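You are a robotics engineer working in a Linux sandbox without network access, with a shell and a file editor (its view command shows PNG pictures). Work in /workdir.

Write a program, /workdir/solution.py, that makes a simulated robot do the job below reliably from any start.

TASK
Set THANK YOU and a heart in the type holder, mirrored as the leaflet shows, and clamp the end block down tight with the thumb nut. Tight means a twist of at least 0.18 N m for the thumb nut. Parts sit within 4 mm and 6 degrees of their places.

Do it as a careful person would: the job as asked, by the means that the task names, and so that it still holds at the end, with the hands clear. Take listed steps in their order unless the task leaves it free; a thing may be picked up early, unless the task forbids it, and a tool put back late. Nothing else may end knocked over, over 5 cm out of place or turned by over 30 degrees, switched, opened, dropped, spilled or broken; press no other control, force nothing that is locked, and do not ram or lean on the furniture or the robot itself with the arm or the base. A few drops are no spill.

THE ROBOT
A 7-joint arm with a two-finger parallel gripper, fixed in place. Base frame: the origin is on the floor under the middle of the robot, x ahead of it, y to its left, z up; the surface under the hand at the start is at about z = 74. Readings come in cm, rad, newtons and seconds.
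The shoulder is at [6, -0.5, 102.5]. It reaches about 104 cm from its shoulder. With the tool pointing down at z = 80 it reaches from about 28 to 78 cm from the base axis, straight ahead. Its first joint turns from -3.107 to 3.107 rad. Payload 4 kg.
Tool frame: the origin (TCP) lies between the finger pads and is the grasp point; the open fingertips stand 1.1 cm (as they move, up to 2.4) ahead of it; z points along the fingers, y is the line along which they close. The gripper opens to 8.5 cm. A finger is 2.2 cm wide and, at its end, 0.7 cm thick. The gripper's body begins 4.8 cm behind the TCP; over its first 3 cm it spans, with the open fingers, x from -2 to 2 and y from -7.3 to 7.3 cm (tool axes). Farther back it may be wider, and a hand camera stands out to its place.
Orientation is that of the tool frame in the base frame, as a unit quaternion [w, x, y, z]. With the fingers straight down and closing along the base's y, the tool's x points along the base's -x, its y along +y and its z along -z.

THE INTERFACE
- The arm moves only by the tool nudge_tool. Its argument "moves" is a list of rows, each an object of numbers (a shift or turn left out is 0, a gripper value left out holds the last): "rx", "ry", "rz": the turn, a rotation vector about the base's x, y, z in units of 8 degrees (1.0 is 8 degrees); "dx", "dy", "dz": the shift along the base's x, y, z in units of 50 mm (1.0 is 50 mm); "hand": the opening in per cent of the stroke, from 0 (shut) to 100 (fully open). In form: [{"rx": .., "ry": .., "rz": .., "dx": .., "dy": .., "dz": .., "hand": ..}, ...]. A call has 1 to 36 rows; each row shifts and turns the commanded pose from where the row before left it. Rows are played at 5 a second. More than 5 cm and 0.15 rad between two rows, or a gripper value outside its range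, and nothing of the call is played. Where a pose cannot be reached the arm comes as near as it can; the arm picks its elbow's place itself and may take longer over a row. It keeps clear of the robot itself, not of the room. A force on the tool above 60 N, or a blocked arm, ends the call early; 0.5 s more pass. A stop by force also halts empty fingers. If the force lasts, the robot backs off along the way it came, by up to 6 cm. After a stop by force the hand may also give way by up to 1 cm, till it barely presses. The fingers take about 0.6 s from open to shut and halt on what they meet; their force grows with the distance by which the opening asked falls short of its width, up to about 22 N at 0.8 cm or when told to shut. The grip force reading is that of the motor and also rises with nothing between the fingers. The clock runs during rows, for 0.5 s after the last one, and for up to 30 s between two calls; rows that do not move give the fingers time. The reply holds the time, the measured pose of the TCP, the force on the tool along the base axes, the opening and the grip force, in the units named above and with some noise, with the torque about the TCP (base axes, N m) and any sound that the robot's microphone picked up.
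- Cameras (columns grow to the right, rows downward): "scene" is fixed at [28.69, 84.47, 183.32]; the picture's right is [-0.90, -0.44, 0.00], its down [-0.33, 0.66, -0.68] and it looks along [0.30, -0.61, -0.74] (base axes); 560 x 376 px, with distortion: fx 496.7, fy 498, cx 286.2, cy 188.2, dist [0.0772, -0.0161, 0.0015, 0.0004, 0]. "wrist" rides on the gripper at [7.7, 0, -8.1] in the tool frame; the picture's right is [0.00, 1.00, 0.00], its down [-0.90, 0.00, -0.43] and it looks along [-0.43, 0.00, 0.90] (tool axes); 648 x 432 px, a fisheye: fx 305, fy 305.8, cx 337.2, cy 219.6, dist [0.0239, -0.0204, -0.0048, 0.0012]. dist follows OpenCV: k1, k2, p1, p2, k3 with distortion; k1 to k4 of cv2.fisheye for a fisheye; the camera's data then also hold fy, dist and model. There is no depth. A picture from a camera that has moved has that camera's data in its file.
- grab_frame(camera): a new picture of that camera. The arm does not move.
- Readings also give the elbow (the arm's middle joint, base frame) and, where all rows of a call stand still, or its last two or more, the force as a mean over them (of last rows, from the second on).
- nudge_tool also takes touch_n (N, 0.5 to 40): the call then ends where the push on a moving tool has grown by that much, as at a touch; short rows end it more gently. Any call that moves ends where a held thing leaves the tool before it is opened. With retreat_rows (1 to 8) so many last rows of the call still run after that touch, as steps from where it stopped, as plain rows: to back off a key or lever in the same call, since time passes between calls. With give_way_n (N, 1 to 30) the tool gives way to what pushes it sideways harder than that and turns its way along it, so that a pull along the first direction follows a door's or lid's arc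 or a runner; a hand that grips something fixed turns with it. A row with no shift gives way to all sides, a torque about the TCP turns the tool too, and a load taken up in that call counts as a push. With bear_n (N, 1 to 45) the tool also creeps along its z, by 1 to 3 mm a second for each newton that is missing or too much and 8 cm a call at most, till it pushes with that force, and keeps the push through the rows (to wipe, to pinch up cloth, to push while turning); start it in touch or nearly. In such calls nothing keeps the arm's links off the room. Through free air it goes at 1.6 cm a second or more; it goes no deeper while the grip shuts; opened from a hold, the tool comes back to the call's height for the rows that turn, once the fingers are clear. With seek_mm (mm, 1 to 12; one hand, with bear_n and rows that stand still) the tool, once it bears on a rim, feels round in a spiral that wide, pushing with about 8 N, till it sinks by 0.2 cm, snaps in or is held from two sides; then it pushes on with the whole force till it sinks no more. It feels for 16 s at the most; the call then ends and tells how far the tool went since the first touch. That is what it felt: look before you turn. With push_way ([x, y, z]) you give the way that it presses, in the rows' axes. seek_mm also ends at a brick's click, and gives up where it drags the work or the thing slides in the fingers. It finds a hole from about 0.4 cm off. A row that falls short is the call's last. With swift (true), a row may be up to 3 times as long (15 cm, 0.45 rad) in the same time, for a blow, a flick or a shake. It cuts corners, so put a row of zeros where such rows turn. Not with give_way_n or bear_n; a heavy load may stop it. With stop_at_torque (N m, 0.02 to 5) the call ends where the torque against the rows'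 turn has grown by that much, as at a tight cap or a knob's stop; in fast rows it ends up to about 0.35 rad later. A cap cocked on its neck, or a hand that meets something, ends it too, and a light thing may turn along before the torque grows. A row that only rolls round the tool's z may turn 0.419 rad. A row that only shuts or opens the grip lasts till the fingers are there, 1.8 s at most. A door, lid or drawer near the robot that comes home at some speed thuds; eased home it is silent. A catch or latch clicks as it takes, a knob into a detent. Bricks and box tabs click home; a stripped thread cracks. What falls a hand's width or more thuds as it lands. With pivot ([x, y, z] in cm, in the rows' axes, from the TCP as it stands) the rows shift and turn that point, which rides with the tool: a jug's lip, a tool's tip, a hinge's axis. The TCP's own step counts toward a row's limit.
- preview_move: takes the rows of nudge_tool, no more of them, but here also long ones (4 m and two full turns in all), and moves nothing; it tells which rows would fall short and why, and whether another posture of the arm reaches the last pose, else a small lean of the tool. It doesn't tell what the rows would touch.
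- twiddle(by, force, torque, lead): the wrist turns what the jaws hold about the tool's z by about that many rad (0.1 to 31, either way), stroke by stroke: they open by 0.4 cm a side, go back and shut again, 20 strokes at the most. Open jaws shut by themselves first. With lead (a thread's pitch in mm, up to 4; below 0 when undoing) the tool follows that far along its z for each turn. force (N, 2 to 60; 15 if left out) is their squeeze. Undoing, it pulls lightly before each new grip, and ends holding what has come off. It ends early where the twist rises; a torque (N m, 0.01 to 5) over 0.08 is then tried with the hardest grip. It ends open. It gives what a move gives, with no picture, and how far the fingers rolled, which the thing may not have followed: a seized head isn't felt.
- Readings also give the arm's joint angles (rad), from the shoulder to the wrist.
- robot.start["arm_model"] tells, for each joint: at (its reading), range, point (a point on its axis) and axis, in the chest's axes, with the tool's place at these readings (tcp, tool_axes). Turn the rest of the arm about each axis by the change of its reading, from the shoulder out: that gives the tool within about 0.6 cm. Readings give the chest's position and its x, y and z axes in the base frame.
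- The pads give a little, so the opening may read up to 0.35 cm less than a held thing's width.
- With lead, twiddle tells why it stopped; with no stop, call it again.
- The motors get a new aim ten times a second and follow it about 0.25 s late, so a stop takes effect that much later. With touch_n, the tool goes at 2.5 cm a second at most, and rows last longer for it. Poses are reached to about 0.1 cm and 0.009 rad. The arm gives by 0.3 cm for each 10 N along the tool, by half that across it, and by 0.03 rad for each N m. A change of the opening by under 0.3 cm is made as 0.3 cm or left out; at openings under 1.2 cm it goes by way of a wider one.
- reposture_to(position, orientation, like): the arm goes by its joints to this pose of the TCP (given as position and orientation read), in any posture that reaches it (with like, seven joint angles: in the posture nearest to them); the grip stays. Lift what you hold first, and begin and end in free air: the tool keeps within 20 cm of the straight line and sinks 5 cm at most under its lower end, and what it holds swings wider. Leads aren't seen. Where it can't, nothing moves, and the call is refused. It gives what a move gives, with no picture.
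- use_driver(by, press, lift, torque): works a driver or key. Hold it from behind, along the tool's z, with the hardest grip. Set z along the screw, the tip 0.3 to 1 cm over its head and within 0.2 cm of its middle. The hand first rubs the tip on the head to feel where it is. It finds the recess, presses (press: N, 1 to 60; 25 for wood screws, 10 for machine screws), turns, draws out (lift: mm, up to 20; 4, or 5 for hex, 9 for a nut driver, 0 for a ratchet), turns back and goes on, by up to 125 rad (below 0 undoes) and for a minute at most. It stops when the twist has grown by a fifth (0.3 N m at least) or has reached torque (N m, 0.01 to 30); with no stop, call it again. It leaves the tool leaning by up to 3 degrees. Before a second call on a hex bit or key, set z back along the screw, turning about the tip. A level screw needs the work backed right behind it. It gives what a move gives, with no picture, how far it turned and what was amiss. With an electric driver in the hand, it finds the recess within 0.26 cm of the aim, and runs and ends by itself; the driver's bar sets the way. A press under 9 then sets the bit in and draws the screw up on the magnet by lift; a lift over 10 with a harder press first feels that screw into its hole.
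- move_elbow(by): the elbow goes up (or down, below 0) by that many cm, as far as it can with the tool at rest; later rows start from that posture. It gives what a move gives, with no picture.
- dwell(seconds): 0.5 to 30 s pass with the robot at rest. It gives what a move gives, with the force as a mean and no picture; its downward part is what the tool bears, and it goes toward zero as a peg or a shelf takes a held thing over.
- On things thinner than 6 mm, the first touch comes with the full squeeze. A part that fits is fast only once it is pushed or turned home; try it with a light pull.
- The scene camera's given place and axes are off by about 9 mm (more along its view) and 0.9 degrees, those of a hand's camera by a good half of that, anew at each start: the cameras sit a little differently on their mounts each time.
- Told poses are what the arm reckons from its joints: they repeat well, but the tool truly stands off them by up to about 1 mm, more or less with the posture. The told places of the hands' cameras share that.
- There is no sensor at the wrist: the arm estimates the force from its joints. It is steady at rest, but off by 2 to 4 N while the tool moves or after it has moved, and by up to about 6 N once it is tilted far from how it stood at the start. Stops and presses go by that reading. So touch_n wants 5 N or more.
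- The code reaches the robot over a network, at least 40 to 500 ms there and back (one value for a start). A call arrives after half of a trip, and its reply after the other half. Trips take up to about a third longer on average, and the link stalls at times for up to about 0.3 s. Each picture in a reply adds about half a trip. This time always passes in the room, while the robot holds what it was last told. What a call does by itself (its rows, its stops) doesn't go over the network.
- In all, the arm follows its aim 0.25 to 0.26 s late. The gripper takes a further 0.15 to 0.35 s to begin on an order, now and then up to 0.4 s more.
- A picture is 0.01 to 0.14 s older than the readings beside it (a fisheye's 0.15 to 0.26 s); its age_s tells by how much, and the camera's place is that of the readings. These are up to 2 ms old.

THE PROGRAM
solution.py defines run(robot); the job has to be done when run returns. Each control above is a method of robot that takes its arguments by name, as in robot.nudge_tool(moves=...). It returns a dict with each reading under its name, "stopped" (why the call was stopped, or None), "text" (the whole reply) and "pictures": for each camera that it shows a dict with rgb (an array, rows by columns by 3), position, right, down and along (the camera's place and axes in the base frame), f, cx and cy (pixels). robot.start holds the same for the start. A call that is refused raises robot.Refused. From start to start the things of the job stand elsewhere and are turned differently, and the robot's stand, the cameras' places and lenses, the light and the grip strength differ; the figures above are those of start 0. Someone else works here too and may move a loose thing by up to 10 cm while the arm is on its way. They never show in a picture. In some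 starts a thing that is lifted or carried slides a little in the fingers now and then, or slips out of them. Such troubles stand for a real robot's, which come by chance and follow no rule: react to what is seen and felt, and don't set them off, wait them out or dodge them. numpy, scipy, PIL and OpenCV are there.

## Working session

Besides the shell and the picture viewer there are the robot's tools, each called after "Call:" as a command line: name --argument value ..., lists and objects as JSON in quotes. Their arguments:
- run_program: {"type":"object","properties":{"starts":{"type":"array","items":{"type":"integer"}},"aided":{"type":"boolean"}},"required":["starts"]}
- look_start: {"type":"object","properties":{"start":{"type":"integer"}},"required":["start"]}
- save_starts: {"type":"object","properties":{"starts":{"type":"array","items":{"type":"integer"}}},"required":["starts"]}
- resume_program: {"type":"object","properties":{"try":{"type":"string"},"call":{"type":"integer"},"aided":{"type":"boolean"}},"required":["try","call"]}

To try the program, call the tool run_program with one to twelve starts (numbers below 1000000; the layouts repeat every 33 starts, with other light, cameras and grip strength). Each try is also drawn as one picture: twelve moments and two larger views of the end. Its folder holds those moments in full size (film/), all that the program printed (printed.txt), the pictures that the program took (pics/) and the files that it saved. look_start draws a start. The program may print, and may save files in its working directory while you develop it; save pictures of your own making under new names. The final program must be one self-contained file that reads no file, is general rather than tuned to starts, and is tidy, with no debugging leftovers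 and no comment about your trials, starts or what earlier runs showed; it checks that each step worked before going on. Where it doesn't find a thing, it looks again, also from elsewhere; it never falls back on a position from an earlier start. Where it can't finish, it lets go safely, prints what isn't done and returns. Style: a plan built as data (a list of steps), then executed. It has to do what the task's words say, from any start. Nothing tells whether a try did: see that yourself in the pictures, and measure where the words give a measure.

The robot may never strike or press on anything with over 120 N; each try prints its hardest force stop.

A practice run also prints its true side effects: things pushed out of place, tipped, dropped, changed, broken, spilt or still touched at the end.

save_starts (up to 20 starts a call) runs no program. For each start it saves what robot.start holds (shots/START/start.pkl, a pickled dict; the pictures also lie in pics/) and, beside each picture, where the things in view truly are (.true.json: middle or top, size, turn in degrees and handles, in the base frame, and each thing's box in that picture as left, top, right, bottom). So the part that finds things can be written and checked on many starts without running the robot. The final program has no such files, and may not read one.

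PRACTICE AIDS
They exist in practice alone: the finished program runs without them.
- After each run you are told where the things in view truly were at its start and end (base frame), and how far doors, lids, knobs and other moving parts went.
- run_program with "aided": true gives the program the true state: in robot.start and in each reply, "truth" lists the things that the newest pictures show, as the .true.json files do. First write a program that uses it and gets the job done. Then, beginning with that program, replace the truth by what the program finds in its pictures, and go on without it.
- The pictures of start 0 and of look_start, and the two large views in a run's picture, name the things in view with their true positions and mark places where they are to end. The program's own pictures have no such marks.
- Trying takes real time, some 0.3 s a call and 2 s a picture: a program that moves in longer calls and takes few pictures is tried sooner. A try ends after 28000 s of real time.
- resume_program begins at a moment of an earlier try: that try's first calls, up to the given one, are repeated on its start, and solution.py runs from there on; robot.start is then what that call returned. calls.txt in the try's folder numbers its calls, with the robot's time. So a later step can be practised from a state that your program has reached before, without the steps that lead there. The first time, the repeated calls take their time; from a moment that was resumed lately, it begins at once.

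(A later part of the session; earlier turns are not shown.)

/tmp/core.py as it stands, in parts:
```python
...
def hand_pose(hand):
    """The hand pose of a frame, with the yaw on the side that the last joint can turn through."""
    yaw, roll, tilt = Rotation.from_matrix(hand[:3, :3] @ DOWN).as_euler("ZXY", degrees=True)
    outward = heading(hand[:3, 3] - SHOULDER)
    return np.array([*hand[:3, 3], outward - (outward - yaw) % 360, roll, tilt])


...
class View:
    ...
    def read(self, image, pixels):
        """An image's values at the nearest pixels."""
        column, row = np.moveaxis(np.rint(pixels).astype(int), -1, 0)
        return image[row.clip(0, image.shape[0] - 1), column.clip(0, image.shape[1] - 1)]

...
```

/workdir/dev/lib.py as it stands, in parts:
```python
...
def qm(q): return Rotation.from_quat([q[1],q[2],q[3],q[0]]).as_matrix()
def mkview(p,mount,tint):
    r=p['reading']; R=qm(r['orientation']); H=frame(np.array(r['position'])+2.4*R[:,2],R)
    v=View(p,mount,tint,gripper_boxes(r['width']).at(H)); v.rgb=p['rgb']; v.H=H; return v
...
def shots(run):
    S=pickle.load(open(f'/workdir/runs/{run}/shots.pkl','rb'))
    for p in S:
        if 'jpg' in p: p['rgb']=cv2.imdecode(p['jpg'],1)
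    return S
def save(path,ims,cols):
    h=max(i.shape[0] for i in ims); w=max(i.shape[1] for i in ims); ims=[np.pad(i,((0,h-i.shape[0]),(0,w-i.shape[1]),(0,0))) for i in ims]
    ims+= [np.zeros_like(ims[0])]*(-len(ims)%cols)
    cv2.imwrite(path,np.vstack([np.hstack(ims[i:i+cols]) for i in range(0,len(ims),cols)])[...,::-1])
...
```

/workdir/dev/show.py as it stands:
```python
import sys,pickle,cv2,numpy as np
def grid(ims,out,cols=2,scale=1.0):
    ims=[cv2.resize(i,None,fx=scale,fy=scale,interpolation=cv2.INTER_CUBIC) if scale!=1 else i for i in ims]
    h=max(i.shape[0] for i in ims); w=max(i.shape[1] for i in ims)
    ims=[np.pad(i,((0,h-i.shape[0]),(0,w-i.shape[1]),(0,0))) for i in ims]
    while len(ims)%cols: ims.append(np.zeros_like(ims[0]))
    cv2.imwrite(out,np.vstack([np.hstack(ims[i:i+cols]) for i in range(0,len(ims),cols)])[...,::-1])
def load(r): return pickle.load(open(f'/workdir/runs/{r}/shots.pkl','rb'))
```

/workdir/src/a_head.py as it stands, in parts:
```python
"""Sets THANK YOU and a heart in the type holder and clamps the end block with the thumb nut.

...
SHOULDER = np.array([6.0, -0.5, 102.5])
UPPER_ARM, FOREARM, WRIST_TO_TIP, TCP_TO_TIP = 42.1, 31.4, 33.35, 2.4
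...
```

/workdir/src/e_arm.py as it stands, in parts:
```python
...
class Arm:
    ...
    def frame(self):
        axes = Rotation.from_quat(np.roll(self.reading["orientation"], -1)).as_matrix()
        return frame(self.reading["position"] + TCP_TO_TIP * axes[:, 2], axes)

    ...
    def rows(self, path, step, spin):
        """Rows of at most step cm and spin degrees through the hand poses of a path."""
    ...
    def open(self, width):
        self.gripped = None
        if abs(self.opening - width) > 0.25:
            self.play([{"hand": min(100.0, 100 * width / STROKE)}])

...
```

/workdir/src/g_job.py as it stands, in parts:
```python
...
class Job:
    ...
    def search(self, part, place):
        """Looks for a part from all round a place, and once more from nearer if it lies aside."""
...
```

```bash
cd /workdir && cat > dev/digest.sh <<'E'
#!/bin/bash
for d in "$@"; do echo "== $d"; grep -E "calib|^\S+ holder|RAISE|SEARCH|False|strain|STOP.*(force on the tool (rose|exce|was)|block|left)|Traceback|Error" /workdir/runs/$d/log.txt | grep -v "choose" | sed -E 's/TRUE/T/; s/up\[[^]]*\]//; s/ +/ /g' | cut -c1-${W:-135}; done
E
chmod +x dev/digest.sh; dev/digest.sh 013_start{3,19,20,15,16,29}
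```

```text
== 013_start3
[41] calib True [ 0.57 0.09 1.68 -0.17 0.85 0.09] 73.955 case [69.46 -1.16 73.95] y-94.0 T [69.5, -1.2, 74.4] y-94.0 t0 missing []
[72] holder [73. 32.26 73.95] -90.02 T [73.0, 32.2, 76.0] y-90.0 t0
[655] stroke False lean 16 30 turned 1212 T [73.1, 41.3, 77.9] y134.0 t0
[676] strain [ 0.02 -0.07 0.11 0.07] idle -0.12 turned 1224 T [73.1, 41.3, 77.9] y122.0 t0
[818] stroke False lean 16 30 turned 2177 T [73.2, 41.3, 77.6] y-101.0 t0
[832] strain [0.14 0.03 0.22 0.24 0.21 0.35 0.39 0.54] idle -0.12 turned 2201 T [73.2, 41.3, 77.6] y-117.0 t0
== 013_start19
[38] calib True [-0.27 0.23 -0.67 -0.23 0.34 -0.37] 74.055 case [60.55 1.78 74.06] y-75.7 T [60.6, 1.9, 74.4] y-76.0 t0 missing []
[67] holder [67.99 32.15 74.06] -90.05 T [68.0, 32.2, 76.0] y-90.0 t0
[458] stroke False lean 8 45 turned 107 T [68.0, 41.4, 78.2] y140.0 t0
[481] strain [ 0.1 0.16 0.14 0.04 0.14 0.09 0.16 0.1 -0. -0.07] idle -0.15 turned 137 T [68.0, 41.4, 78.2] y110.0 t0
[509] stroke False lean 8 45 turned 354 T [68.0, 41.4, 78.1] y-103.0 t0
[517] strain [ 0.06 0.11 0.04 -0. ] idle -0.15 turned 366 T [68.0, 41.4, 78.1] y-115.0 t0
[552] stroke False lean 8 45 turned 670 T [68.0, 41.4, 78.0] y-60.0 t0
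[560] strain [ 0.11 0.19 0.13 -0.04 -0.02] idle -0.15 turned 685 T [68.0, 41.4, 78.0] y-73.0 t0
[596] stroke False lean 8 45 turned 992 T [68.0, 41.4, 77.9] y-13.0 t0
[602] strain [ 0.05 0.25 -0.02 0.04] idle -0.15 turned 1004 T [67.9, 41.4, 77.9] y-26.0 t0
[746] stroke False lean 8 45 turned 2335 T [67.9, 41.4, 77.6] y-129.0 t0
[760] strain [0.21 0.33 0.37 0.25 0.22 0.17 0.12 0.03 0.08 0.11 0.08] idle -0.15 turned 2368 T [67.9, 41.4, 77.6] y-130.0 t0
[766] stroke False lean 8 45 turned 2371 T [67.9, 41.4, 77.6] y-130.0 t0
[780] strain [ 0.07 0.43 0.17 0.36 0.3 0.19 0.36 0.09 0.2 0.21 -0.07 0.08] idle -0.15 turned 2407 T [67.9, 41.4, 77.6] y-131.0 t0
[803] strain [ 0.08 0.23 0.17 0.12 0.16 0.07 0.21 -0. 0.17 -0.07] idle -0.15 turned 2527 T [67.9, 41.4, 77.6] y-133.0 t0
[809] stroke False lean 8 45 turned 2530 T [67.9, 41.4, 77.6] y-133.0 t0
[817] strain [0.03 0.28 0.37 0.39 0.44] idle -0.15 turned 2545 T [67.9, 41.4, 77.6] y-134.0 t0
== 013_start20
[44] calib True [-0.39 0.24 -0.68 -0.55 0.15 0.47] 74.004 case [61.18 -1.73 74. ] y-60.8 T [61.1, -1.7, 74.4] y-61.0 t0 missing []
[73] holder [73.01 27.2 74. ] -90.09 T [73.0, 27.2, 76.0] y-90.0 t0
[164] call 76 STOP row 5: the held thing left the tool; the comman [57.97, 7.97, 81.56] [-1.2, 1.6, 0.0] []
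[166] RAISE Missed it left the fingers in put
[167] SEARCH A [58.1 7.62 79.18] call 77 shot 28
[774] stroke False lean 12 30 turned 2157 T [72.9, 36.4, 77.6] y8.0 t0
[793] strain [0.31 0.33 0.4 0.51] idle -0.02 turned 2169 T [72.9, 36.4, 77.6] y0.0 t0
[802] track Y False sup 0.50 lk 0.21 [72.96 27.73 76.2 ] y-92.7 T [73.0, 27.8, 76.4] y-90.0 t0
[802] RAISE Failed not seen in place: Y in check
== 013_start15
[50] calib True [ 0.3 -0.53 -0.44 0.13 -0.08 -0.29] 74.001 case [ 60.54 -14.03 74. ] y-102.6 T [60.6, -14.0, 74.4] y-102.0 t0 missing [
[82] holder [62.93 17.19 74. ] -90.0 T [63.0, 17.2, 76.0] y-90.0 t0
[730] stroke False lean 0 75 turned 2168 T [62.9, 26.4, 77.6] y-77.0 t0
[756] strain [0.27 0.19 0.38 0.25 0.18 0.28 0.39 0.44] idle -0.13 turned 2192 T [62.9, 26.4, 77.6] y-88.0 t0
== 013_start16
[46] calib True [-0.16 -0.65 0.93 -0.38 0.45 -0.38] 73.958 case [ 65.61 -11.44 73.96] y-101.7 T [65.5, -11.5, 74.4] y-102.0 t0 missing 
[78] holder [63.05 17.29 73.96] -89.93 T [63.0, 17.2, 76.0] y-90.0 t0
[152] call 60 STOP row 6: the held thing left the tool; the comman [61.59, -6.78, 81.54] [1.2, 0.1, 0.4] []
[154] RAISE Missed it left the fingers in put
[156] SEARCH H [61.55 -7.22 79.16] call 61 shot 24
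[629] stroke False lean 0 75 turned 15 T [62.9, 26.4, 78.2] y178.0 t0
[654] strain [ 0.05 0.04 -0.11 0.01] idle 0.06 turned 27 T [63.0, 26.4, 78.2] y166.0 t0
[858] stroke False lean 0 75 turned 2185 T [62.9, 26.4, 77.6] y-173.0 t0
[867] strain [0.42 0.2 0.24 0.34 0.53] idle 0.06 turned 2200 T [62.9, 26.4, 77.6] y175.0 t0
== 013_start29
[36] calib True [-0.43 -0.04 -0.09 -0.05 0.5 -0.17] 74.018 case [54.6 -4.17 74.02] y-107.1 T [54.6, -4.1, 74.4] y-107.0 t0 missing []
[63] holder [63.08 27.21 74.02] -90.08 T [63.0, 27.2, 76.0] y-90.0 t0
[376] track end block False sup 0.00 lk -1.00 [54.37 32.56 74.82] y3.9 T [47.4, 30.5, 74.8] y-177.0 t0
[376] RAISE Missed the end block isn't where it was in pick
[378] SEARCH end block [54.36 32.56 74.82] call 214 shot 62
[654] stroke False lean 0 75 turned 2168 T [63.0, 36.4, 77.6] y-32.0 t0
[674] strain [0.1 0.02 0.08 0.21 0.39 0.25 0.29 0.45] idle -0.02 turned 2192 T [63.0, 36.4, 77.6] y-43.0 t0
```

```bash
cd /workdir && S='s/TRUE/T/; s/ +/ /g; s/thumb nut/nut/; s/end block/end/'; grep -B8 -A5 "60 N\|above\|limit" runs/013_start29/log.txt | sed -E "$S" | cut -c1-170 | head -30; grep STOP runs/013_start29/log.txt | grep -v "changed by\|torque" | cut -c1-150; echo; echo == 9; sed -n '/PLACE end/,$p' runs/013_start9/log.txt | grep -v "cand\|track [A-Zsh]" | sed -E "$S" | cut -c1-160 | head -42
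```

```text
[118] release err [-0.01 -0.03 -0.09] goal [63.06 17.67 76.22] [-0.4, -1.0, 2.0] T [63.0, 17.8, 76.4] y-90.0 t0
[123] track T True sup 0.90 lk 0.89 [63.03 17.75 76.22] y-89.7 up[0. 0. 1.] T [63.0, 17.8, 76.4] y-90.0 t0
[123] PLACE H call 54 shot 22 cpu 58
[123] choose [ 50.44 -2.34 75.47 -107.08 0. 0. ] -> [ 63.06 19.84 76.17 -90.08 0. 0. ] True w 2.4 hold [-0.5 0. -0.05]
[126] track H True sup 0.80 lk 0.93 [50.28 -2.75 75.52] y-106.9 up[0. 0. 1.] T [50.3, -2.8, 75.7] y-107.0 t0
[130] hold [-0.47 0.03 -0.03] d [0.03 0.03 0.02] ang 0.1 est [50.24 -2.91 75.38] T [50.2, -2.8, 75.7] y-107.0 t0
[136] hold [-0.5 0.02 -0.05] d [-0.02 -0.02 -0.03] ang 0.6 est [62.99 19.53 79.14] T [62.9, 19.7, 79.4] y-90.0 t0
[136] holder [63.02 27.21 74.02] 0.79
[144] call 67 STOP row 3: the force on the tool passed its limit a [62.93, 19.88, 78.53] [1.1, -0.8, -0.2] []
[145] release err [-0.06 0.02 -0.03] goal [63.01 19.34 76.22] [1.1, -0.8, -0.2] T [62.9, 19.5, 76.4] y-90.0 t1
[148] track H True sup 0.86 lk 0.94 [63.06 19.49 76.22] y-90.1 up[0. 0. 1.] T [63.0, 19.5, 76.4] y-90.0 t0
[148] PLACE A call 70 shot 26 cpu 59
[148] choose [ 57.41 5. 75.47 -106.94 0. 0. ] -> [ 63.01 21.65 76.17 -90.07 0. 0. ] True w 2.4 hold [-0.4 0. -0.05]
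[151] track A True sup 0.78 lk 0.89 [57.31 4.63 75.52] y-107.4 up[0. 0. 1.] T [57.3, 4.7, 75.7] y-107.0 t0
[144]   call 67 STOP row 3: the force on the tool passed its limit a [62.93, 19.88, 78.53] [1.1, -0.8, -0.2] []

== 9
[433] PLACE end call 225 shot 65 cpu 69
[433] choose [ 83.33 37.58 75.48 -158.82 0. 30. ] -> [ 73.09 26.78 76.68 -90.03 -0. 30. ] True w 2.4 hold [-0.7 0. 0.4]
[439] track end True sup 0.97 lk 0.91 [83.02 37.41 74.79] y-159.0 up[ 0. 0. -1.] T [83.0, 37.5, 74.8] y21.0 t0
[444] hold [-0.74 0.04 0.36] d [-0.04 0.04 -0.04] ang 0.0 est [82.93 37.62 74.53] T [82.9, 37.7, 74.8] y21.0 t0
[444] call 233 STOP row 9: the held thing left the tool; the comman [79.1, 33.6, 82.14] [2.7, 2.5, -0.3] []
[447] RAISE Missed it left the fingers in put
[447] LET_GO [ 79.98 34.44 80.07 -135.97 0.23 30.56] 0.0
[448] SEARCH end [79.69 34.09 79.39] call 234 shot 67
[461] spot end True [80.82 36.28 74.79] y35.2 up[ 0. 0. -1.] T [80.8, 36.3, 74.8] y35.0 t0
[461] preview would fall short: row 1, 2, 3, 4, 5, 12, 13 (row 1: joint 4 at its end (1 is at the shoulder); short by 1.8 cm and 0.262 rad; no clear posture rea
[461] preview would fall short: row 1, 2, 3, 4, 12, 13 (row 1: joint 4 at its end (1 is at the shoulder); short by 1.8 cm and 0.279 rad; no clear posture reache
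[461] preview would fall short: row 1, 2, 3, 4, 5, 11, 12 (row 1: joint 4 at its end (1 is at the shoulder); short by 1.8 cm and 0.262 rad; another posture of t
[461] preview would fall short: row 1, 2, 3, 4, 5 (row 1: joint 4 at its end (1 is at the shoulder); short by 1.8 cm and 0.262 rad; another posture of the arm r
[461] preview would fall short: row 1, 2, 3, 4, 5, 12, 13, 14 (row 1: joint 4 at its end (1 is at the shoulder); short by 1.8 cm and 0.262 rad; another posture 
[461] preview would fall short: row 1, 2, 3, 4, 5 (row 1: joint 4 at its end (1 is at the shoulder); short by 1.8 cm and 0.262 rad; another posture of the arm r
[461] preview would fall short: row 1, 2, 3, 4, 5, 12, 13, 14, 15 (row 1: joint 4 at its end (1 is at the shoulder); short by 1.8 cm and 0.262 rad; another post
[461] preview would fall short: row 1, 2, 3, 4, 5 (row 1: joint 4 at its end (1 is at the shoulder); short by 1.8 cm and 0.262 rad; another posture of the arm r
[461] preview would fall short: row 1, 2, 3, 4, 11, 12 (row 1: joint 4 at its end (1 is at the shoulder); short by 1.8 cm and 0.279 rad; another posture of the 
[461] preview would fall short: row 1, 2, 3, 4 (row 1: joint 4 at its end (1 is at the shoulder); short by 1.8 cm and 0.279 rad; another posture of the arm reac
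[461] preview would fall short: row 1, 2, 3, 4, 12, 13, 14 (row 1: joint 4 at its end (1 is at the shoulder); short by 1.8 cm and 0.279 rad; another posture of 
[461] preview would fall short: row 1, 2, 3, 4 (row 1: joint 4 at its end (1 is at the shoulder); short by 1.8 cm and 0.279 rad; another posture of the arm reac
[461] preview would fall short: row 1, 2, 3, 4, 12, 13, 14, 15 (row 1: joint 4 at its end (1 is at the shoulder); short by 1.8 cm and 0.279 rad; another posture
[461] preview would fall short: row 1, 2, 3, 4 (row 1: joint 4 at its end (1 is at the shoulder); short by 1.8 cm and 0.279 rad; another posture of the arm reac
[461] preview would fall short: row 1, 2, 3, 4 (row 1: joint 4 at its end (1 is at the shoulder); short by 1.8 cm and 0.262 rad; another posture of the arm reac
[461] preview would fall short: row 1, 2, 3, 4 (row 1: joint 4 at its end (1 is at the shoulder); short by 1.8 cm and 0.262 rad; another posture of the arm reac
[461] preview would fall short: row 1, 2, 3, 4 (row 1: joint 4 at its end (1 is at the shoulder); short by 1.8 cm and 0.262 rad; another posture of the arm reac
[461] preview would fall short: row 1, 2, 3, 4 (row 1: joint 4 at its end (1 is at the shoulder); short by 1.8 cm and 0.262 rad; another posture of the arm reac
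[461] RAISE Missed no way to grip the end in choose
[461] LET_GO [ 72.45 28.06 82.46 -269.85 0. -10. ] 8.47
[475] SEARCH end [80.82 36.28 74.79] call 263 shot 71
[484] spot end True [80.81 36.29 74.79] y-144.8 up[0. 0. 1.] T [80.8, 36.3, 74.8] y35.0 t0
[484] preview would fall short: row 1, 2, 3, 4 (row 1: joint 4 at its end (1 is at the shoulder); short by 1.9 cm and 0.279 rad; another posture of the arm reac
[484] preview would fall short: row 1, 2, 3, 4 (row 1: joint 4 at its end (1 is at the shoulder); short by 1.7 cm and 0.244 rad; another posture of the arm reac
[484] preview would fall short: row 1, 2, 3, 4 (row 1: joint 4 at its end (1 is at the shoulder); short by 1.9 cm and 0.279 rad; another posture of the arm reac
[484] preview would fall short: row 1, 2, 3, 4 (row 1: joint 4 at its end (1 is at the shoulder); short by 1.9 cm and 0.279 rad; another posture of the arm reac
[484] preview would fall short: row 1, 2, 3, 4 (row 1: joint 4 at its end (1 is at the shoulder); short by 1.9 cm and 0.279 rad; another posture of the arm reac
[484] preview would fall short: row 1, 2, 3, 4 (row 1: joint 4 at its end (1 is at the shoulder); short by 1.9 cm and 0.279 rad; another posture of the arm reac
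[484] preview would fall short: row 1, 2, 3, 4 (row 1: joint 4 at its end (1 is at the shoulder); short by 1.9 cm and 0.279 rad; another posture of the arm reac
[484] preview would fall short: row 1, 2, 3, 4, 13, 14, 15 (row 1: joint 4 at its end (1 is at the shoulder); short by 1.9 cm and 0.279 rad; another posture of 
[484] preview would fall short: row 1, 2, 3 (row 1: joint 4 at its end (1 is at the shoulder); short by 1.6 cm and 0.244 rad; another posture of the arm reaches
[484] preview would fall short: row 1, 2, 3 (row 1: joint 4 at its end (1 is at the shoulder); short by 1.6 cm and 0.244 rad; another posture of the arm reaches
[484] preview would fall short: row 1, 2, 3 (row 1: joint 4 at its end (1 is at the shoulder); short by 1.6 cm and 0.244 rad; another posture of the arm reaches
```

```bash
cd /workdir && S='s/TRUE/T/; s/ +/ /g; s/thumb nut/nut/; s/end block/end/';  grep "spot\|cand" runs/013_start17/log.txt | head -16 | grep nut | sed -E "$S" | cut -c1-150; sed -n '/PLACE thumb/,$p' runs/013_start17/log.txt | grep -v "track [A-Zsh]" | sed -E "$S" | cut -c1-160 | head -30
```

```text
[84] cand nut [84.4 43.1 74.8] 1.21 [84.35 43.05 74.66] y61.1 up[ 0.08 0.05 -1. ]
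[84] cand nut [ 77.8 -18.1 74.8] 0.41 [ 76.19 -17.61 76.07] y-155.0 up[ 0.51 -0.41 0.76]
[84] cand nut [81.4 -9.4 74.8] 0.48 [78.93 -6.82 77.58] y15.9 up[-0.25 -0.29 -0.92]
[84] cand nut [82.6 42.8 77.3] 1.21 [84.26 43.01 74.77] y-174.2 up[ 0. 0. -1.]
[84] spot nut True [84.26 43.01 74.77] y-174.2 up[ 0. 0. -1.] T [84.2, 43.2, 74.8] y134.0 t0
[557] PLACE nut call 258 shot 75 cpu 73
[557] preview would fall short: row 1, 2, 3, 4 (row 1: joint 4 at its end (1 is at the shoulder); short by 1.1 cm and 0.087 rad; another posture of the arm reac
[557] preview would fall short: row 1, 2, 3, 4 (row 1: joint 4 at its end (1 is at the shoulder); short by 1.1 cm and 0.087 rad; another posture of the arm reac
[557] preview would fall short: row 1, 2, 3, 4 (row 1: joint 4 at its end (1 is at the shoulder); short by 1.1 cm and 0.087 rad; another posture of the arm reac
[557] preview would fall short: row 1, 2, 3, 4, 5 (row 1: joint 4 at its end (1 is at the shoulder); short by 1.8 cm and 0.122 rad; another posture of the arm r
[557] preview would fall short: row 1, 2, 3, 4, 5 (row 1: joint 4 at its end (1 is at the shoulder); short by 1.8 cm and 0.122 rad; another posture of the arm r
[557] preview would fall short: row 1, 2, 3, 4, 5 (row 1: joint 4 at its end (1 is at the shoulder); short by 1.8 cm and 0.122 rad; another posture of the arm r
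[557] preview would fall short: row 2, 3 (row 2: joint 4 at its end (1 is at the shoulder); short by 2.8 cm and 0.314 rad; another posture of the arm reaches th
[557] preview would fall short: row 2, 3 (row 2: joint 4 at its end (1 is at the shoulder); short by 2.8 cm and 0.314 rad; another posture of the arm reaches th
[557] preview would fall short: row 2, 3 (row 2: joint 4 at its end (1 is at the shoulder); short by 2.8 cm and 0.314 rad; another posture of the arm reaches th
[557] preview would fall short: row 1, 2, 3, 4, 5 (row 1: joint 4 at its end (1 is at the shoulder); short by 1.8 cm and 0.122 rad; another posture of the arm r
[557] preview would fall short: row 2, 3 (row 2: joint 4 at its end (1 is at the shoulder); short by 2.8 cm and 0.314 rad; another posture of the arm reaches th
[557] preview would fall short: row 1, 2, 3, 4 (row 1: joint 4 at its end (1 is at the shoulder); short by 1.9 cm and 0.14 rad; another posture of the arm reach
[557] preview would fall short: row 1, 2, 3, 4 (row 1: joint 4 at its end (1 is at the shoulder); short by 1.9 cm and 0.14 rad; another posture of the arm reach
[557] preview would fall short: row 1, 2, 3, 4 (row 1: joint 4 at its end (1 is at the shoulder); short by 1.1 cm and 0.087 rad; another posture of the arm reac
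[557] preview would fall short: row 1, 2, 3, 4 (row 1: joint 4 at its end (1 is at the shoulder); short by 1.9 cm and 0.14 rad; another posture of the arm reach
[557] preview would fall short: row 1, 2, 3, 4 (row 1: joint 4 at its end (1 is at the shoulder); short by 1.9 cm and 0.14 rad; another posture of the arm reach
[557] preview would fall short: row 1, 2, 3, 4, 5 (row 1: joint 4 at its end (1 is at the shoulder); short by 1.8 cm and 0.122 rad; another posture of the arm r
[557] preview would fall short: row 1, 2, 3, 4 (row 1: joint 4 at its end (1 is at the shoulder); short by 1.1 cm and 0.087 rad; another posture of the arm reac
[557] preview would fall short: row 1, 2, 3, 4, 5 (row 1: joint 4 at its end (1 is at the shoulder); short by 1.8 cm and 0.122 rad; another posture of the arm r
[557] preview would fall short: row 1, 2, 3, 4 (row 1: joint 4 at its end (1 is at the shoulder); short by 1.9 cm and 0.14 rad; another posture of the arm reach
[557] preview would fall short: row 1, 2, 3, 4 (row 1: joint 4 at its end (1 is at the shoulder); short by 1.1 cm and 0.087 rad; another posture of the arm reac
[557] preview would fall short: row 1, 2, 3, 4, 5 (row 1: joint 4 at its end (1 is at the shoulder); short by 1.8 cm and 0.122 rad; another posture of the arm r
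[557] preview would fall short: row 1, 2, 3, 4 (row 1: joint 4 at its end (1 is at the shoulder); short by 1.1 cm and 0.087 rad; another posture of the arm reac
[557] preview would fall short: row 1, 2, 3, 4 (row 1: joint 4 at its end (1 is at the shoulder); short by 1.9 cm and 0.14 rad; another posture of the arm reach
[557] preview would fall short: row 2, 3 (row 2: joint 4 at its end (1 is at the shoulder); short by 2.8 cm and 0.314 rad; another posture of the arm reaches th
[557] preview would fall short: row 1, 2, 3, 4 (row 1: joint 4 at its end (1 is at the shoulder); short by 1.9 cm and 0.14 rad; another posture of the arm reach
[557] preview would fall short: row 2, 3 (row 2: joint 4 at its end (1 is at the shoulder); short by 2.8 cm and 0.314 rad; another posture of the arm reaches th
[557] preview would fall short: row 2, 3 (row 2: joint 4 at its end (1 is at the shoulder); short by 2.8 cm and 0.314 rad; another posture of the arm reaches th
[557] preview would fall short: row 1, 2, 3, 4 (row 1: joint 4 at its end (1 is at the shoulder); short by 1.1 cm and 0.087 rad; another posture of the arm reac
```

```bash
cd /workdir && S='s/TRUE/T/; s/ +/ /g; s/thumb nut/nut/; s/end block/end/'; sed -n '/PLACE thumb/,$p' runs/013_start17/log.txt | grep -v "track [A-Zsh]\|preview" | sed -E "$S" | cut -c1-140 | head -36; grep -c preview runs/013_start*/log.txt; grep preview runs/013_start17/log.txt | sed -n '2p;8p' | cut -c1-300
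```

```text
[557] PLACE nut call 258 shot 75 cpu 73
[557] RAISE Missed no way to grip the nut in choose
[557] LET_GO [ 72.05 24.56 82.79 -273.21 0. 0. ] 8.47
[580] SEARCH nut [84.26 43.01 74.77] call 300 shot 75
[591] cand nut [84.4 42.9 75. ] 1.80 [84.2 42.87 74.77] y170.6 up[0. 0. 1.]
[591] cand nut [87.7 29.1 75. ] -0.28 [88.16 28.63 75.57] y35.5 up[-0.75 0.25 0.61]
[591] cand nut [83.5 40.8 77.5] 1.78 [84.21 42.87 74.77] y124.3 up[0. 0. 1.]
[591] spot nut True [84.2 42.87 74.77] y170.6 up[0. 0. 1.] T [84.2, 43.2, 74.8] y134.0 t0
[591] RAISE Missed no way to grip the nut in choose
[591] LET_GO [ 68.89 37.07 82.44 -30.93 0. -10. ] 8.47
[617] SEARCH nut [84.2 42.87 74.77] call 350 shot 79
[629] cand nut [84.3 43.1 75. ] 1.80 [84.22 42.91 74.77] y111.9 up[ 0. 0. -1.]
[629] cand nut [87.6 29. 75. ] -0.28 [88.3 27.24 75.28] y-21.7 up[1. 0. 0.]
[629] cand nut [83.7 40.7 77.5] 1.79 [84.23 42.91 74.77] y165.1 up[ 0. 0. -1.]
[629] spot nut True [84.22 42.91 74.77] y111.9 up[ 0. 0. -1.] T [84.2, 43.2, 74.8] y134.0 t0
[629] RAISE Missed no way to grip the nut in choose
[629] LET_GO [ 70.4 32.49 82.44 -265.99 0. -10. ] 8.47
[666] SEARCH nut [84.22 42.91 74.77] call 401 shot 83
[677] cand nut [73.2 29.6 75. ] 0.87 [73.06 29.92 76.39] y-44.0 up[-0.37 0.69 0.62]
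[677] cand nut [84. 44. 75.] 1.08 [84.07 43.11 74.77] y-149.2 up[ 0. 0. -1.]
[677] cand nut [89.1 31.4 75. ] 0.45 [90.93 29.26 75.28] y98.6 up[1. 0. 0.]
[677] cand nut [81. 43.7 77.5] 1.08 [84.06 43.11 74.77] y136.2 up[ 0. 0. -1.]
[677] spot nut True [84.07 43.11 74.77] y-149.2 up[ 0. 0. -1.] T [84.2, 43.2, 74.8] y134.0 t0
[677] RAISE Missed no way to grip the nut in choose
[677] LET_GO [ 70.42 32.52 82.44 -265.97 0. -10. ] 8.47
[705] SEARCH nut [84.07 43.11 74.77] call 451 shot 87
[716] cand nut [84.2 43. 75. ] 1.63 [84.12 43.03 74.77] y29.3 up[ 0. 0. -1.]
[716] cand nut [74. 29.2 75. ] 0.17 [72.3 27.21 78.08] y85.5 up[1. 0. 0.]
[716] cand nut [81.5 40. 77.5] 1.60 [84.12 43.03 74.77] y-60.8 up[0. 0. 1.]
[716] spot nut True [84.12 43.03 74.77] y29.3 up[ 0. 0. -1.] T [84.2, 43.2, 74.8] y134.0 t0
[716] choose [ 84.83 43.43 75.02 -150.73 0. 37.5 ] -> [ 73.84 26.1 78.42 -195.12 0. 37.5 ] True w 2.62 hold [-0.8 -0. -0.3]
[734] track nut True sup 0.74 lk 0.71 [84.12 43.16 74.77] y29.1 up[ 0. 0. -1.] T [84.2, 43.2, 74.8] y134.0 t0
[739] RAISE Missed the fingers didn't meet the nut in pick
[739] LET_GO [ 84.84 43.56 75.02 -150.85 0. 37.5 ] 0.0
[741] SEARCH nut [84.12 43.16 74.77] call 473 shot 92
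[757] cand nut [85.1 43.4 75. ] 1.00 [84.27 43.1 74.77] y37.3 up[ 0. 0. -1.]
runs/013_start15/log.txt:1
runs/013_start16/log.txt:1
runs/013_start17/log.txt:165
runs/013_start19/log.txt:1
runs/013_start20/log.txt:1
runs/013_start29/log.txt:1
runs/013_start3/log.txt:1
runs/013_start9/log.txt:180
[557] preview would fall short: row 1, 2, 3, 4 (row 1: joint 4 at its end (1 is at the shoulder); short by 1.1 cm and 0.087 rad; another posture of the arm reaches the last pose)
[557] preview would fall short: row 2, 3 (row 2: joint 4 at its end (1 is at the shoulder); short by 2.8 cm and 0.314 rad; another posture of the arm reaches the last pose)
```

```bash
cd /workdir && sed -n '64,69p' runs/013_start29/calls.txt; cat > /tmp/t12.py <<'E'
import re,glob,numpy as np
np.set_printoptions(suppress=True,precision=2,linewidth=200)
for d in sorted(glob.glob('/workdir/runs/013_*')):
    L=open(d+'/log.txt').read()
    hs=[float(x) for x in re.findall(r'  holder \[.*\] (\S+)\n',L)]
    tr=np.array([[float(a),float(b)] for a,b in re.findall(r'track \S+ True sup (\S+) lk (\S+)',L)])
    er=np.array([[float(x) for x in m.split()] for m in re.findall(r'release err \[(.*?)\]',L)])
    print(d[-7:],'holder sup',min(hs),np.median(hs),'track',np.percentile(tr[:,0],[0,10,50]),'rel',abs(er).max(0),'slides',[x for x in re.findall(r' d \[ *\S+ +\S+ +(\S+) *\]',L) if abs(float(x))>0.15])
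E
python /tmp/t12.py
```

```text
64 137.4 s nudge_tool
65 142.4 s nudge_tool
66 144.0 s nudge_tool
67 145.4 s nudge_tool
68 146.6 s nudge_tool
69 148.3 s nudge_tool
start15 holder sup 0.64 0.81 track [0.8  0.84 0.88] rel [0.04 0.2  0.16] slides ['0.25', '0.31', '0.24', '0.17']
start16 holder sup 0.63 0.73 track [0.62 0.7  0.79] rel [0.04 0.14 0.32] slides ['-0.31']
start17 holder sup 0.68 0.84 track [0.75 0.82 0.86] rel [0.06 0.07 0.2 ] slides ['0.19']
start19 holder sup 0.77 0.82 track [0.71 0.77 0.82] rel [0.04 0.13 0.26] slides ['-0.22', '-0.26', '-0.3', '0.16']
start20 holder sup 0.63 0.8 track [0.57 0.63 0.73] rel [0.07 0.05 0.36] slides ['0.16']
start29 holder sup 0.66 0.795 track [0.61 0.66 0.78] rel [0.06 0.06 0.23] slides ['0.23', '-0.28']
_start3 holder sup 0.77 0.8 track [0.59 0.69 0.77] rel [0.05 0.09 0.23] slides ['0.26']
_start9 holder sup 0.77 0.83 track [0.75 0.78 0.86] rel [0.05 0.14 0.51] slides ['0.25']
```

```bash
cd /workdir && S='s/TRUE/T/; s/ +/ /g; s/thumb nut/nut/; s/end block/end/'; sed -n '/^.741/,$p' runs/013_start17/log.txt | grep -v "track [A-Zsh]\|preview" | sed -E "$S" | cut -c1-140 | head -12; sed -n '466,474p' runs/013_start17/calls.txt; cat > /tmp/t13.py <<'E'
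exec(open('/workdir/dev/lib.py').read())
S=shots('013_start17'); ims=[]
for i in (91,92,93,94,95,96):
    p=S[i]; v=mkview(p,p['mount'],p['tint']); print(i,p['tag'],hand_pose(v.H),p['reading']['joint angles'],[t['centre'] for t in p['truth'] if 'nut' in t['name']]); ims.append(cv2.resize(v.rgb,None,fx=0.66,fy=0.66,interpolation=cv2.INTER_AREA))
save('/tmp/a.png',ims,3)
E
python /tmp/t13.py
```

```text
[741] SEARCH nut [84.12 43.16 74.77] call 473 shot 92
[757] cand nut [85.1 43.4 75. ] 1.00 [84.27 43.1 74.77] y37.3 up[ 0. 0. -1.]
[757] cand nut [83.6 43.4 77.5] 1.00 [84.26 43.1 74.77] y-64.0 up[ 0. 0. -1.]
[757] spot nut False [84.12 43.16 74.77] y29.1 up[ 0. 0. -1.] T [84.2, 43.2, 74.8] y134.0 t0
[779] SEARCH nut [84.1 43.1 74.97] call 492 shot 101
[795] spot nut False [84.12 43.16 74.77] y29.1 up[ 0. 0. -1.] T [84.2, 43.2, 74.8] y134.0 t0
[795] SEARCH nut [89.8 31.4 74.97] call 500 shot 105
[807] spot nut False [84.12 43.16 74.77] y29.1 up[ 0. 0. -1.] T [84.2, 43.2, 74.8] y134.0 t0
[807] SEARCH nut [82.6 -5.2 74.97] call 508 shot 109
[820] spot nut False [84.12 43.16 74.77] y29.1 up[ 0. 0. -1.] T [84.2, 43.2, 74.8] y134.0 t0
[820] SEARCH nut [89.8 17.3 74.97] call 516 shot 113
[831] spot nut False [84.12 43.16 74.77] y29.1 up[ 0. 0. -1.] T [84.2, 43.2, 74.8] y134.0 t0
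466 726.1 s preview_move
467 726.5 s preview_move
468 728.3 s nudge_tool
469 733.9 s nudge_tool
470 734.2 s grab_frame
471 737.3 s nudge_tool
472 738.9 s nudge_tool
473 741.1 s nudge_tool
474 743.0 s nudge_tool
91 pick thumb nut [ 88.51  36.06  80.58 -86.47  48.74   7.76] [0.101, 1.621, -1.637, 0.937, 2.334, 1.031, 0.469] [[84.2, 43.2, 74.8]]
92 search thumb nut [  83.65   32.5    83.93 -116.78   35.31    0.29] [0.609, 1.471, -1.831, 0.021, 2.377, 1.389, 0.454] [[84.2, 43.2, 74.8]]
93 search thumb nut [ 93.03  45.44  84.2    8.26  43.82 -65.77] [0.157, 1.731, -1.59, 0.838, 2.861, 0.581, 1.059] [[84.2, 43.2, 74.8]]
94 search thumb nut [  93.18   43.35   83.87 -312.57   42.5   -71.33] [0.199, 1.714, -0.77, 0.049, 2.508, -0.801, 0.82] [[84.2, 43.2, 74.8]]
95 search thumb nut [  92.63   43.24   85.11 -312.45   42.02  -69.32] [0.188, 1.677, -0.733, 0.072, 2.525, -0.829, 0.777] [[84.2, 43.2, 74.8]]
96 place thumb nut [ 79.38  44.    98.73 -13.38  51.82 -66.29] [0.297, 1.262, -1.148, 1.304, 2.525, 1.311, 0.375] [[84.2, 43.2, 74.8]]
```

```bash
cd /workdir && cat > /tmp/t14.py <<'E'
exec(open('/workdir/dev/lib.py').read())
for run,idx in (('013_start17',[0,6,9,12,13,17,30,50,60,64,66,68,70,72,74,75,76,77,78,79,83,87,88,89,90]),('013_start3',[0,12,17,40,60,-1])):
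  S=pickle.load(open(f'/workdir/runs/{run}/shots.pkl','rb'))
  for i in idx:
    p=S[i]; r=p['reading']; R=qm(r['orientation']); H=frame(np.array(r['position'])+2.4*R[:,2],R); w=H[:3,3]-WRIST_TO_TIP*R[:,2]
    print(i,p['tag'][:10],hand_pose(H).round(),np.round(r['joint angles'],2),np.round(r['elbow']),np.linalg.norm(w-SHOULDER).round(1))
print([j['range'] for j in pickle.load(open('/workdir/shots/0/start.pkl','rb'))['arm_model']['joints']] if 'joints' in pickle.load(open('/workdir/shots/0/start.pkl','rb'))['arm_model'] else pickle.load(open('/workdir/shots/0/start.pkl','rb'))['arm_model'])
E
python /tmp/t14.py
```

```text
0 sweep  [ 54.   8.  96. -90.  -0.  -0.] [ 0.25  0.47  0.13  1.45 -0.06  1.23  1.46] [ 25.   4. 140.] 55.7
6 calib  [ 74. -11.  89. -77.   0.   0.] [-0.14  1.1   0.14  0.45 -0.13  1.6   2.  ] [ 43.  -6. 121.] 71.6
9 calib  [  71.   -9.   89. -197.    0.    0.] [ 0.05  0.99  0.56  0.77 -0.46  1.47  0.03] [ 41.   1. 125.] 68.5
12 calib  [  73.   -3.   86. -268.    0.   25.] [ 0.42  1.17  0.95  0.7  -0.41  1.47 -1.44] [ 42.  15. 118.] 69.6
13 holder  [  69.    9.   82. -214.    0.    0.] [ 0.35  1.    0.53  0.98 -0.46  1.26 -0.49] [ 40.  12. 125.] 65.4
17 holder  [  69.   26.   82. -179.    0.    0.] [ 0.49  1.08  0.34  0.73 -0.3   1.36 -0.24] [ 39.  17. 122.] 69.1
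30 pick N [  72.   -3.   79. -112.    0.    0.] [-0.01  1.06  0.13  0.86 -0.12  1.23  1.3 ] [ 43.  -1. 123.] 67.1
50 put O [ 73.  21.  80. -90.  -0.  23.] [ 0.04  1.14 -0.21  0.77 -0.22  1.2   1.52] [ 44.   1. 120.] 68.2
60 check ['T' [  72.    9.   82. -110.   -0.    0.] [ 0.15  1.05  0.06  0.77 -0.06  1.32  1.11] [ 42.   5. 124.] 68.3
64 pick end b [  79.   37.   75. -144.   -0.   23.] [ 0.45  1.24  0.07  0.67 -0.18  0.84  0.27] [ 42.  17. 116.] 69.7
66 place end  [  57.   10.   79. -108.   -0.   22.] [-0.33  0.76 -0.44  1.75 -0.14  0.57  1.39] [ 33. -10. 133.] 47.6
68 pick end b [ 57.  10.  75. -18.   0.   8.] [-0.16  0.97 -0.58  1.42  0.48  1.02  2.31] [ 40.  -6. 126.] 55.9
70 place end  [ 73.  27.  81. -90.  -0.   7.] [ 0.26  1.24 -0.32  0.45  0.19  1.44  1.18] [ 45.  10. 116.] 71.8
72 search end [  73.   26.   83. -113.   -1.   10.] [ 0.24  1.12 -0.26  0.64  0.11  1.29  0.79] [ 43.   8. 121.] 69.9
74 search end [  72.   25.   83. -273.   -0.   -0.] [ 0.41  1.17  0.26  0.48 -0.24  1.49 -1.92] [ 42.  15. 119.] 71.6
75 search thu [  70.   33.   82. -266.   -0.  -10.] [ 0.43  1.17  0.16  0.52 -0.32  1.4  -1.82] [ 42.  16. 119.] 71.3
76 search thu [  71.   34.   82. -258.   -1.   -5.] [ 0.44  1.37  0.21  0.04 -0.3   1.7  -1.81] [ 44.  17. 111.] 73.7
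77 search thu [  74.   27.   81. -181.  -10.   -2.] [ 0.3   1.39  0.2   0.04 -0.37  1.7  -0.34] [ 46.  12. 110.] 73.6
78 search thu [  74.   27.   83. -181.   -9.   -2.] [ 0.31  1.38  0.21  0.04 -0.38  1.71 -0.34] [ 46.  12. 110.] 73.6
79 search thu [  74.   27.   83. -181.   -9.   -2.] [ 0.31  1.34  0.21  0.11 -0.37  1.68 -0.32] [ 45.  12. 112.] 73.6
83 search thu [ 69.  37.  82. -31.   0. -10.] [ 0.59  1.18 -0.04  0.49  0.2   1.4   1.96] [ 38.  21. 118.] 71.6
87 search thu [ 69.  37.  83. -42.   0.  -5.] [0.57 1.34 0.04 0.09 0.05 1.69 1.85] [ 41.  22. 112.] 73.7
88 search thu [ 69.  37.  83. -41.  -0.  -5.] [0.57 1.36 0.06 0.04 0.03 1.72 1.87] [ 41.  22. 111.] 73.8
89 search thu [  72.   31.   82. -321.    6.  -13.] [ 0.06  1.28 -1.2   0.76  1.02  1.3   3.06] [ 46.   2. 115.] 68.2
90 search thu [  72.   31.   84. -318.    4.  -11.] [ 0.1   1.46 -1.83  0.7   1.63  1.63  3.06] [ 48.   3. 108.] 68.9
0 sweep  [ 54.   8.  96. -90.  -0.   0.] [ 0.28  0.47  0.18  1.45 -0.09  1.23  1.49] [ 25.   5. 140.] 55.8
12 calib  [  68.   10.   86. -257.    0.   25.] [ 0.75  1.07  0.98  1.02 -0.39  1.32 -1.4 ] [ 34.  25. 122.] 65.0
17 holder  [  68.   40.   81. -168.    0.   10.] [ 0.76  1.12  0.51  0.72 -0.42  1.2  -0.23] [ 34.  26. 120.] 69.3
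40 put space [ 73.  33.  79. -90.   0.  11.] [ 0.39  1.3   0.08  0.34 -0.25  1.44  1.22] [ 44.  15. 114.] 72.7
60 check ['T' [ 72.  36.  81. -89.  -0.  20.] [ 0.35  1.22 -0.02  0.49 -0.32  1.33  1.3 ] [ 43.  13. 117.] 71.5
-1 check ['T' [ 72.  36.  82. -89.   0.  20.] [ 0.29  1.24 -0.31  0.47 -0.03  1.32  1.22] [ 44.  11. 116.] 71.7
{'at': [-0.03526, 0.49096, 0.63827, 1.38562, -0.29234, 1.35769, -2.46336], 'range': [[-3.05433, 3.05433], [-2.19911, 2.19911], [-3.05433, 3.05433], [0.03491, 2.53073], [-3.05433, 3.05433], [-2.04204, 2.04204], [-3.05433, 3.05433]], 'point': [[6.0, 0.0, -12.84], [5.98, -0.54, 0.0], [15.87, -1.52, 18.55], [26.14, -1.37, 36.93], [42.37, -13.65, 32.37], [50.45, -20.13, 30.15], [50.49, -20.12, 13.41]], 'axis': [[0.0, 0.0, 1.0], [0.0353, 0.9994, 0.0], [-0.4712, 0.0166, -0.8819], [0.5534, 0.7841, -0.2809], [-0.7618, 0.6129, 0.2098], [0.627, 0.779, 0.001], [-0.002, 0.0003, 1.0]], 'slides': [False, False, False, False, False, False, False], 'tcp': [50.52, -20.12, -0.8], 'tool_axes': [[-1.0, -0.0005, -0.0019], [-0.0005, 1.0, -0.0003], [0.002, -0.0003, -1.0]]}
```

```bash
cd /workdir && cat > /tmp/t15.py <<'E'
import re,glob,sys,numpy as np
np.set_printoptions(suppress=True,precision=2,linewidth=200)
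for d in sorted(glob.glob('/workdir/runs/'+sys.argv[1]+'*')):
    name='';rows=[]
    for l in open(d+'/log.txt'):
        if 'PLACE' in l: name=l.split()[2]; k=0
        m=re.search(r'hold \[.*?\] d \[(.*?)\] ang (\S+) est \[(.*?)\] TRUE \[(.*?)\] y\S+ t(\d+)',l)
        if m:
            dd=np.array(m[1].split(),float); e=np.array(m[3].split(),float)-np.array(m[4].split(','),float); e[2]+=0.17*(name not in('space','end','thumb'))
            rows.append((name,dd,e,m[2],m[5]))
    med=np.median([r[2] for r in rows],0); print(d[-7:],med,[f"{n} d{dd[2]:.2f} e{e-med} a{a}/{t}" for n,dd,e,a,t in rows if abs(e-med).max()>0.2 and e[2]>-5])
E
python /tmp/t15.py 013
```

```text
start15 [-0.09 -0.11 -0.15] []
start16 [ 0.02  0.04 -0.21] ['T d-0.04 e[-0.02  0.06  0.21] a0.2/0', 'space d-0.31 e[0.03 0.21 0.3 ] a1.2/5', 'O d0.00 e[-0.02  0.24 -0.02] a0.0/0', 'O d0.00 e[-0.04  0.24  0.04] a0.0/0', 'U d0.00 e[ 0.09  0.22 -0.04] a0.0/0', 'U d0.00 e[-0.12  0.2  -0.05] a0.0/0', 'heart d0.00 e[-0.03  0.21 -0.1 ] a0.0/0', 'end d0.00 e[ 0.04  0.21 -0.19] a0.0/0']
start17 [ 0.05 -0.18 -0.13] []
start19 [-0.02 -0.06 -0.03] ['K d-0.02 e[-0.05  0.07 -0.2 ] a0.0/0', 'heart d0.00 e[-0.05  0.3  -0.01] a0.0/0', 'heart d0.00 e[0.   0.28 0.03] a0.0/0', 'thumb d0.00 e[ 0.01  0.27 -0.13] a0.0/0', 'thumb d0.00 e[ 0.02  0.21 -0.14] a0.0/0']
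start20 [ 0.04 -0.14 -0.15] ['T d-0.03 e[-0.03  0.13  0.2 ] a0.3/0', 'end d0.00 e[ 0.17  0.21 -0.24] a0.0/0', 'end d0.00 e[ 0.13  0.04 -0.23] a0.0/3', 'end d0.03 e[-0.11 -0.02  0.24] a0.1/0', 'end d0.02 e[0.   0.22 0.18] a2.7/0']
start29 [ 0.08 -0.11 -0.08] ['end d-0.03 e[-0.03  0.08 -0.35] a0.0/0']
_start3 [-0.04 -0.   -0.15] ['space d0.26 e[ 0.05 -0.12 -0.24] a1.0/2']
_start9 [ 0.05 -0.09 -0.15] ['heart d0.00 e[-0.11  0.37 -0.1 ] a0.0/0', 'heart d0.00 e[-0.03  0.34 -0.08] a0.0/0']
```

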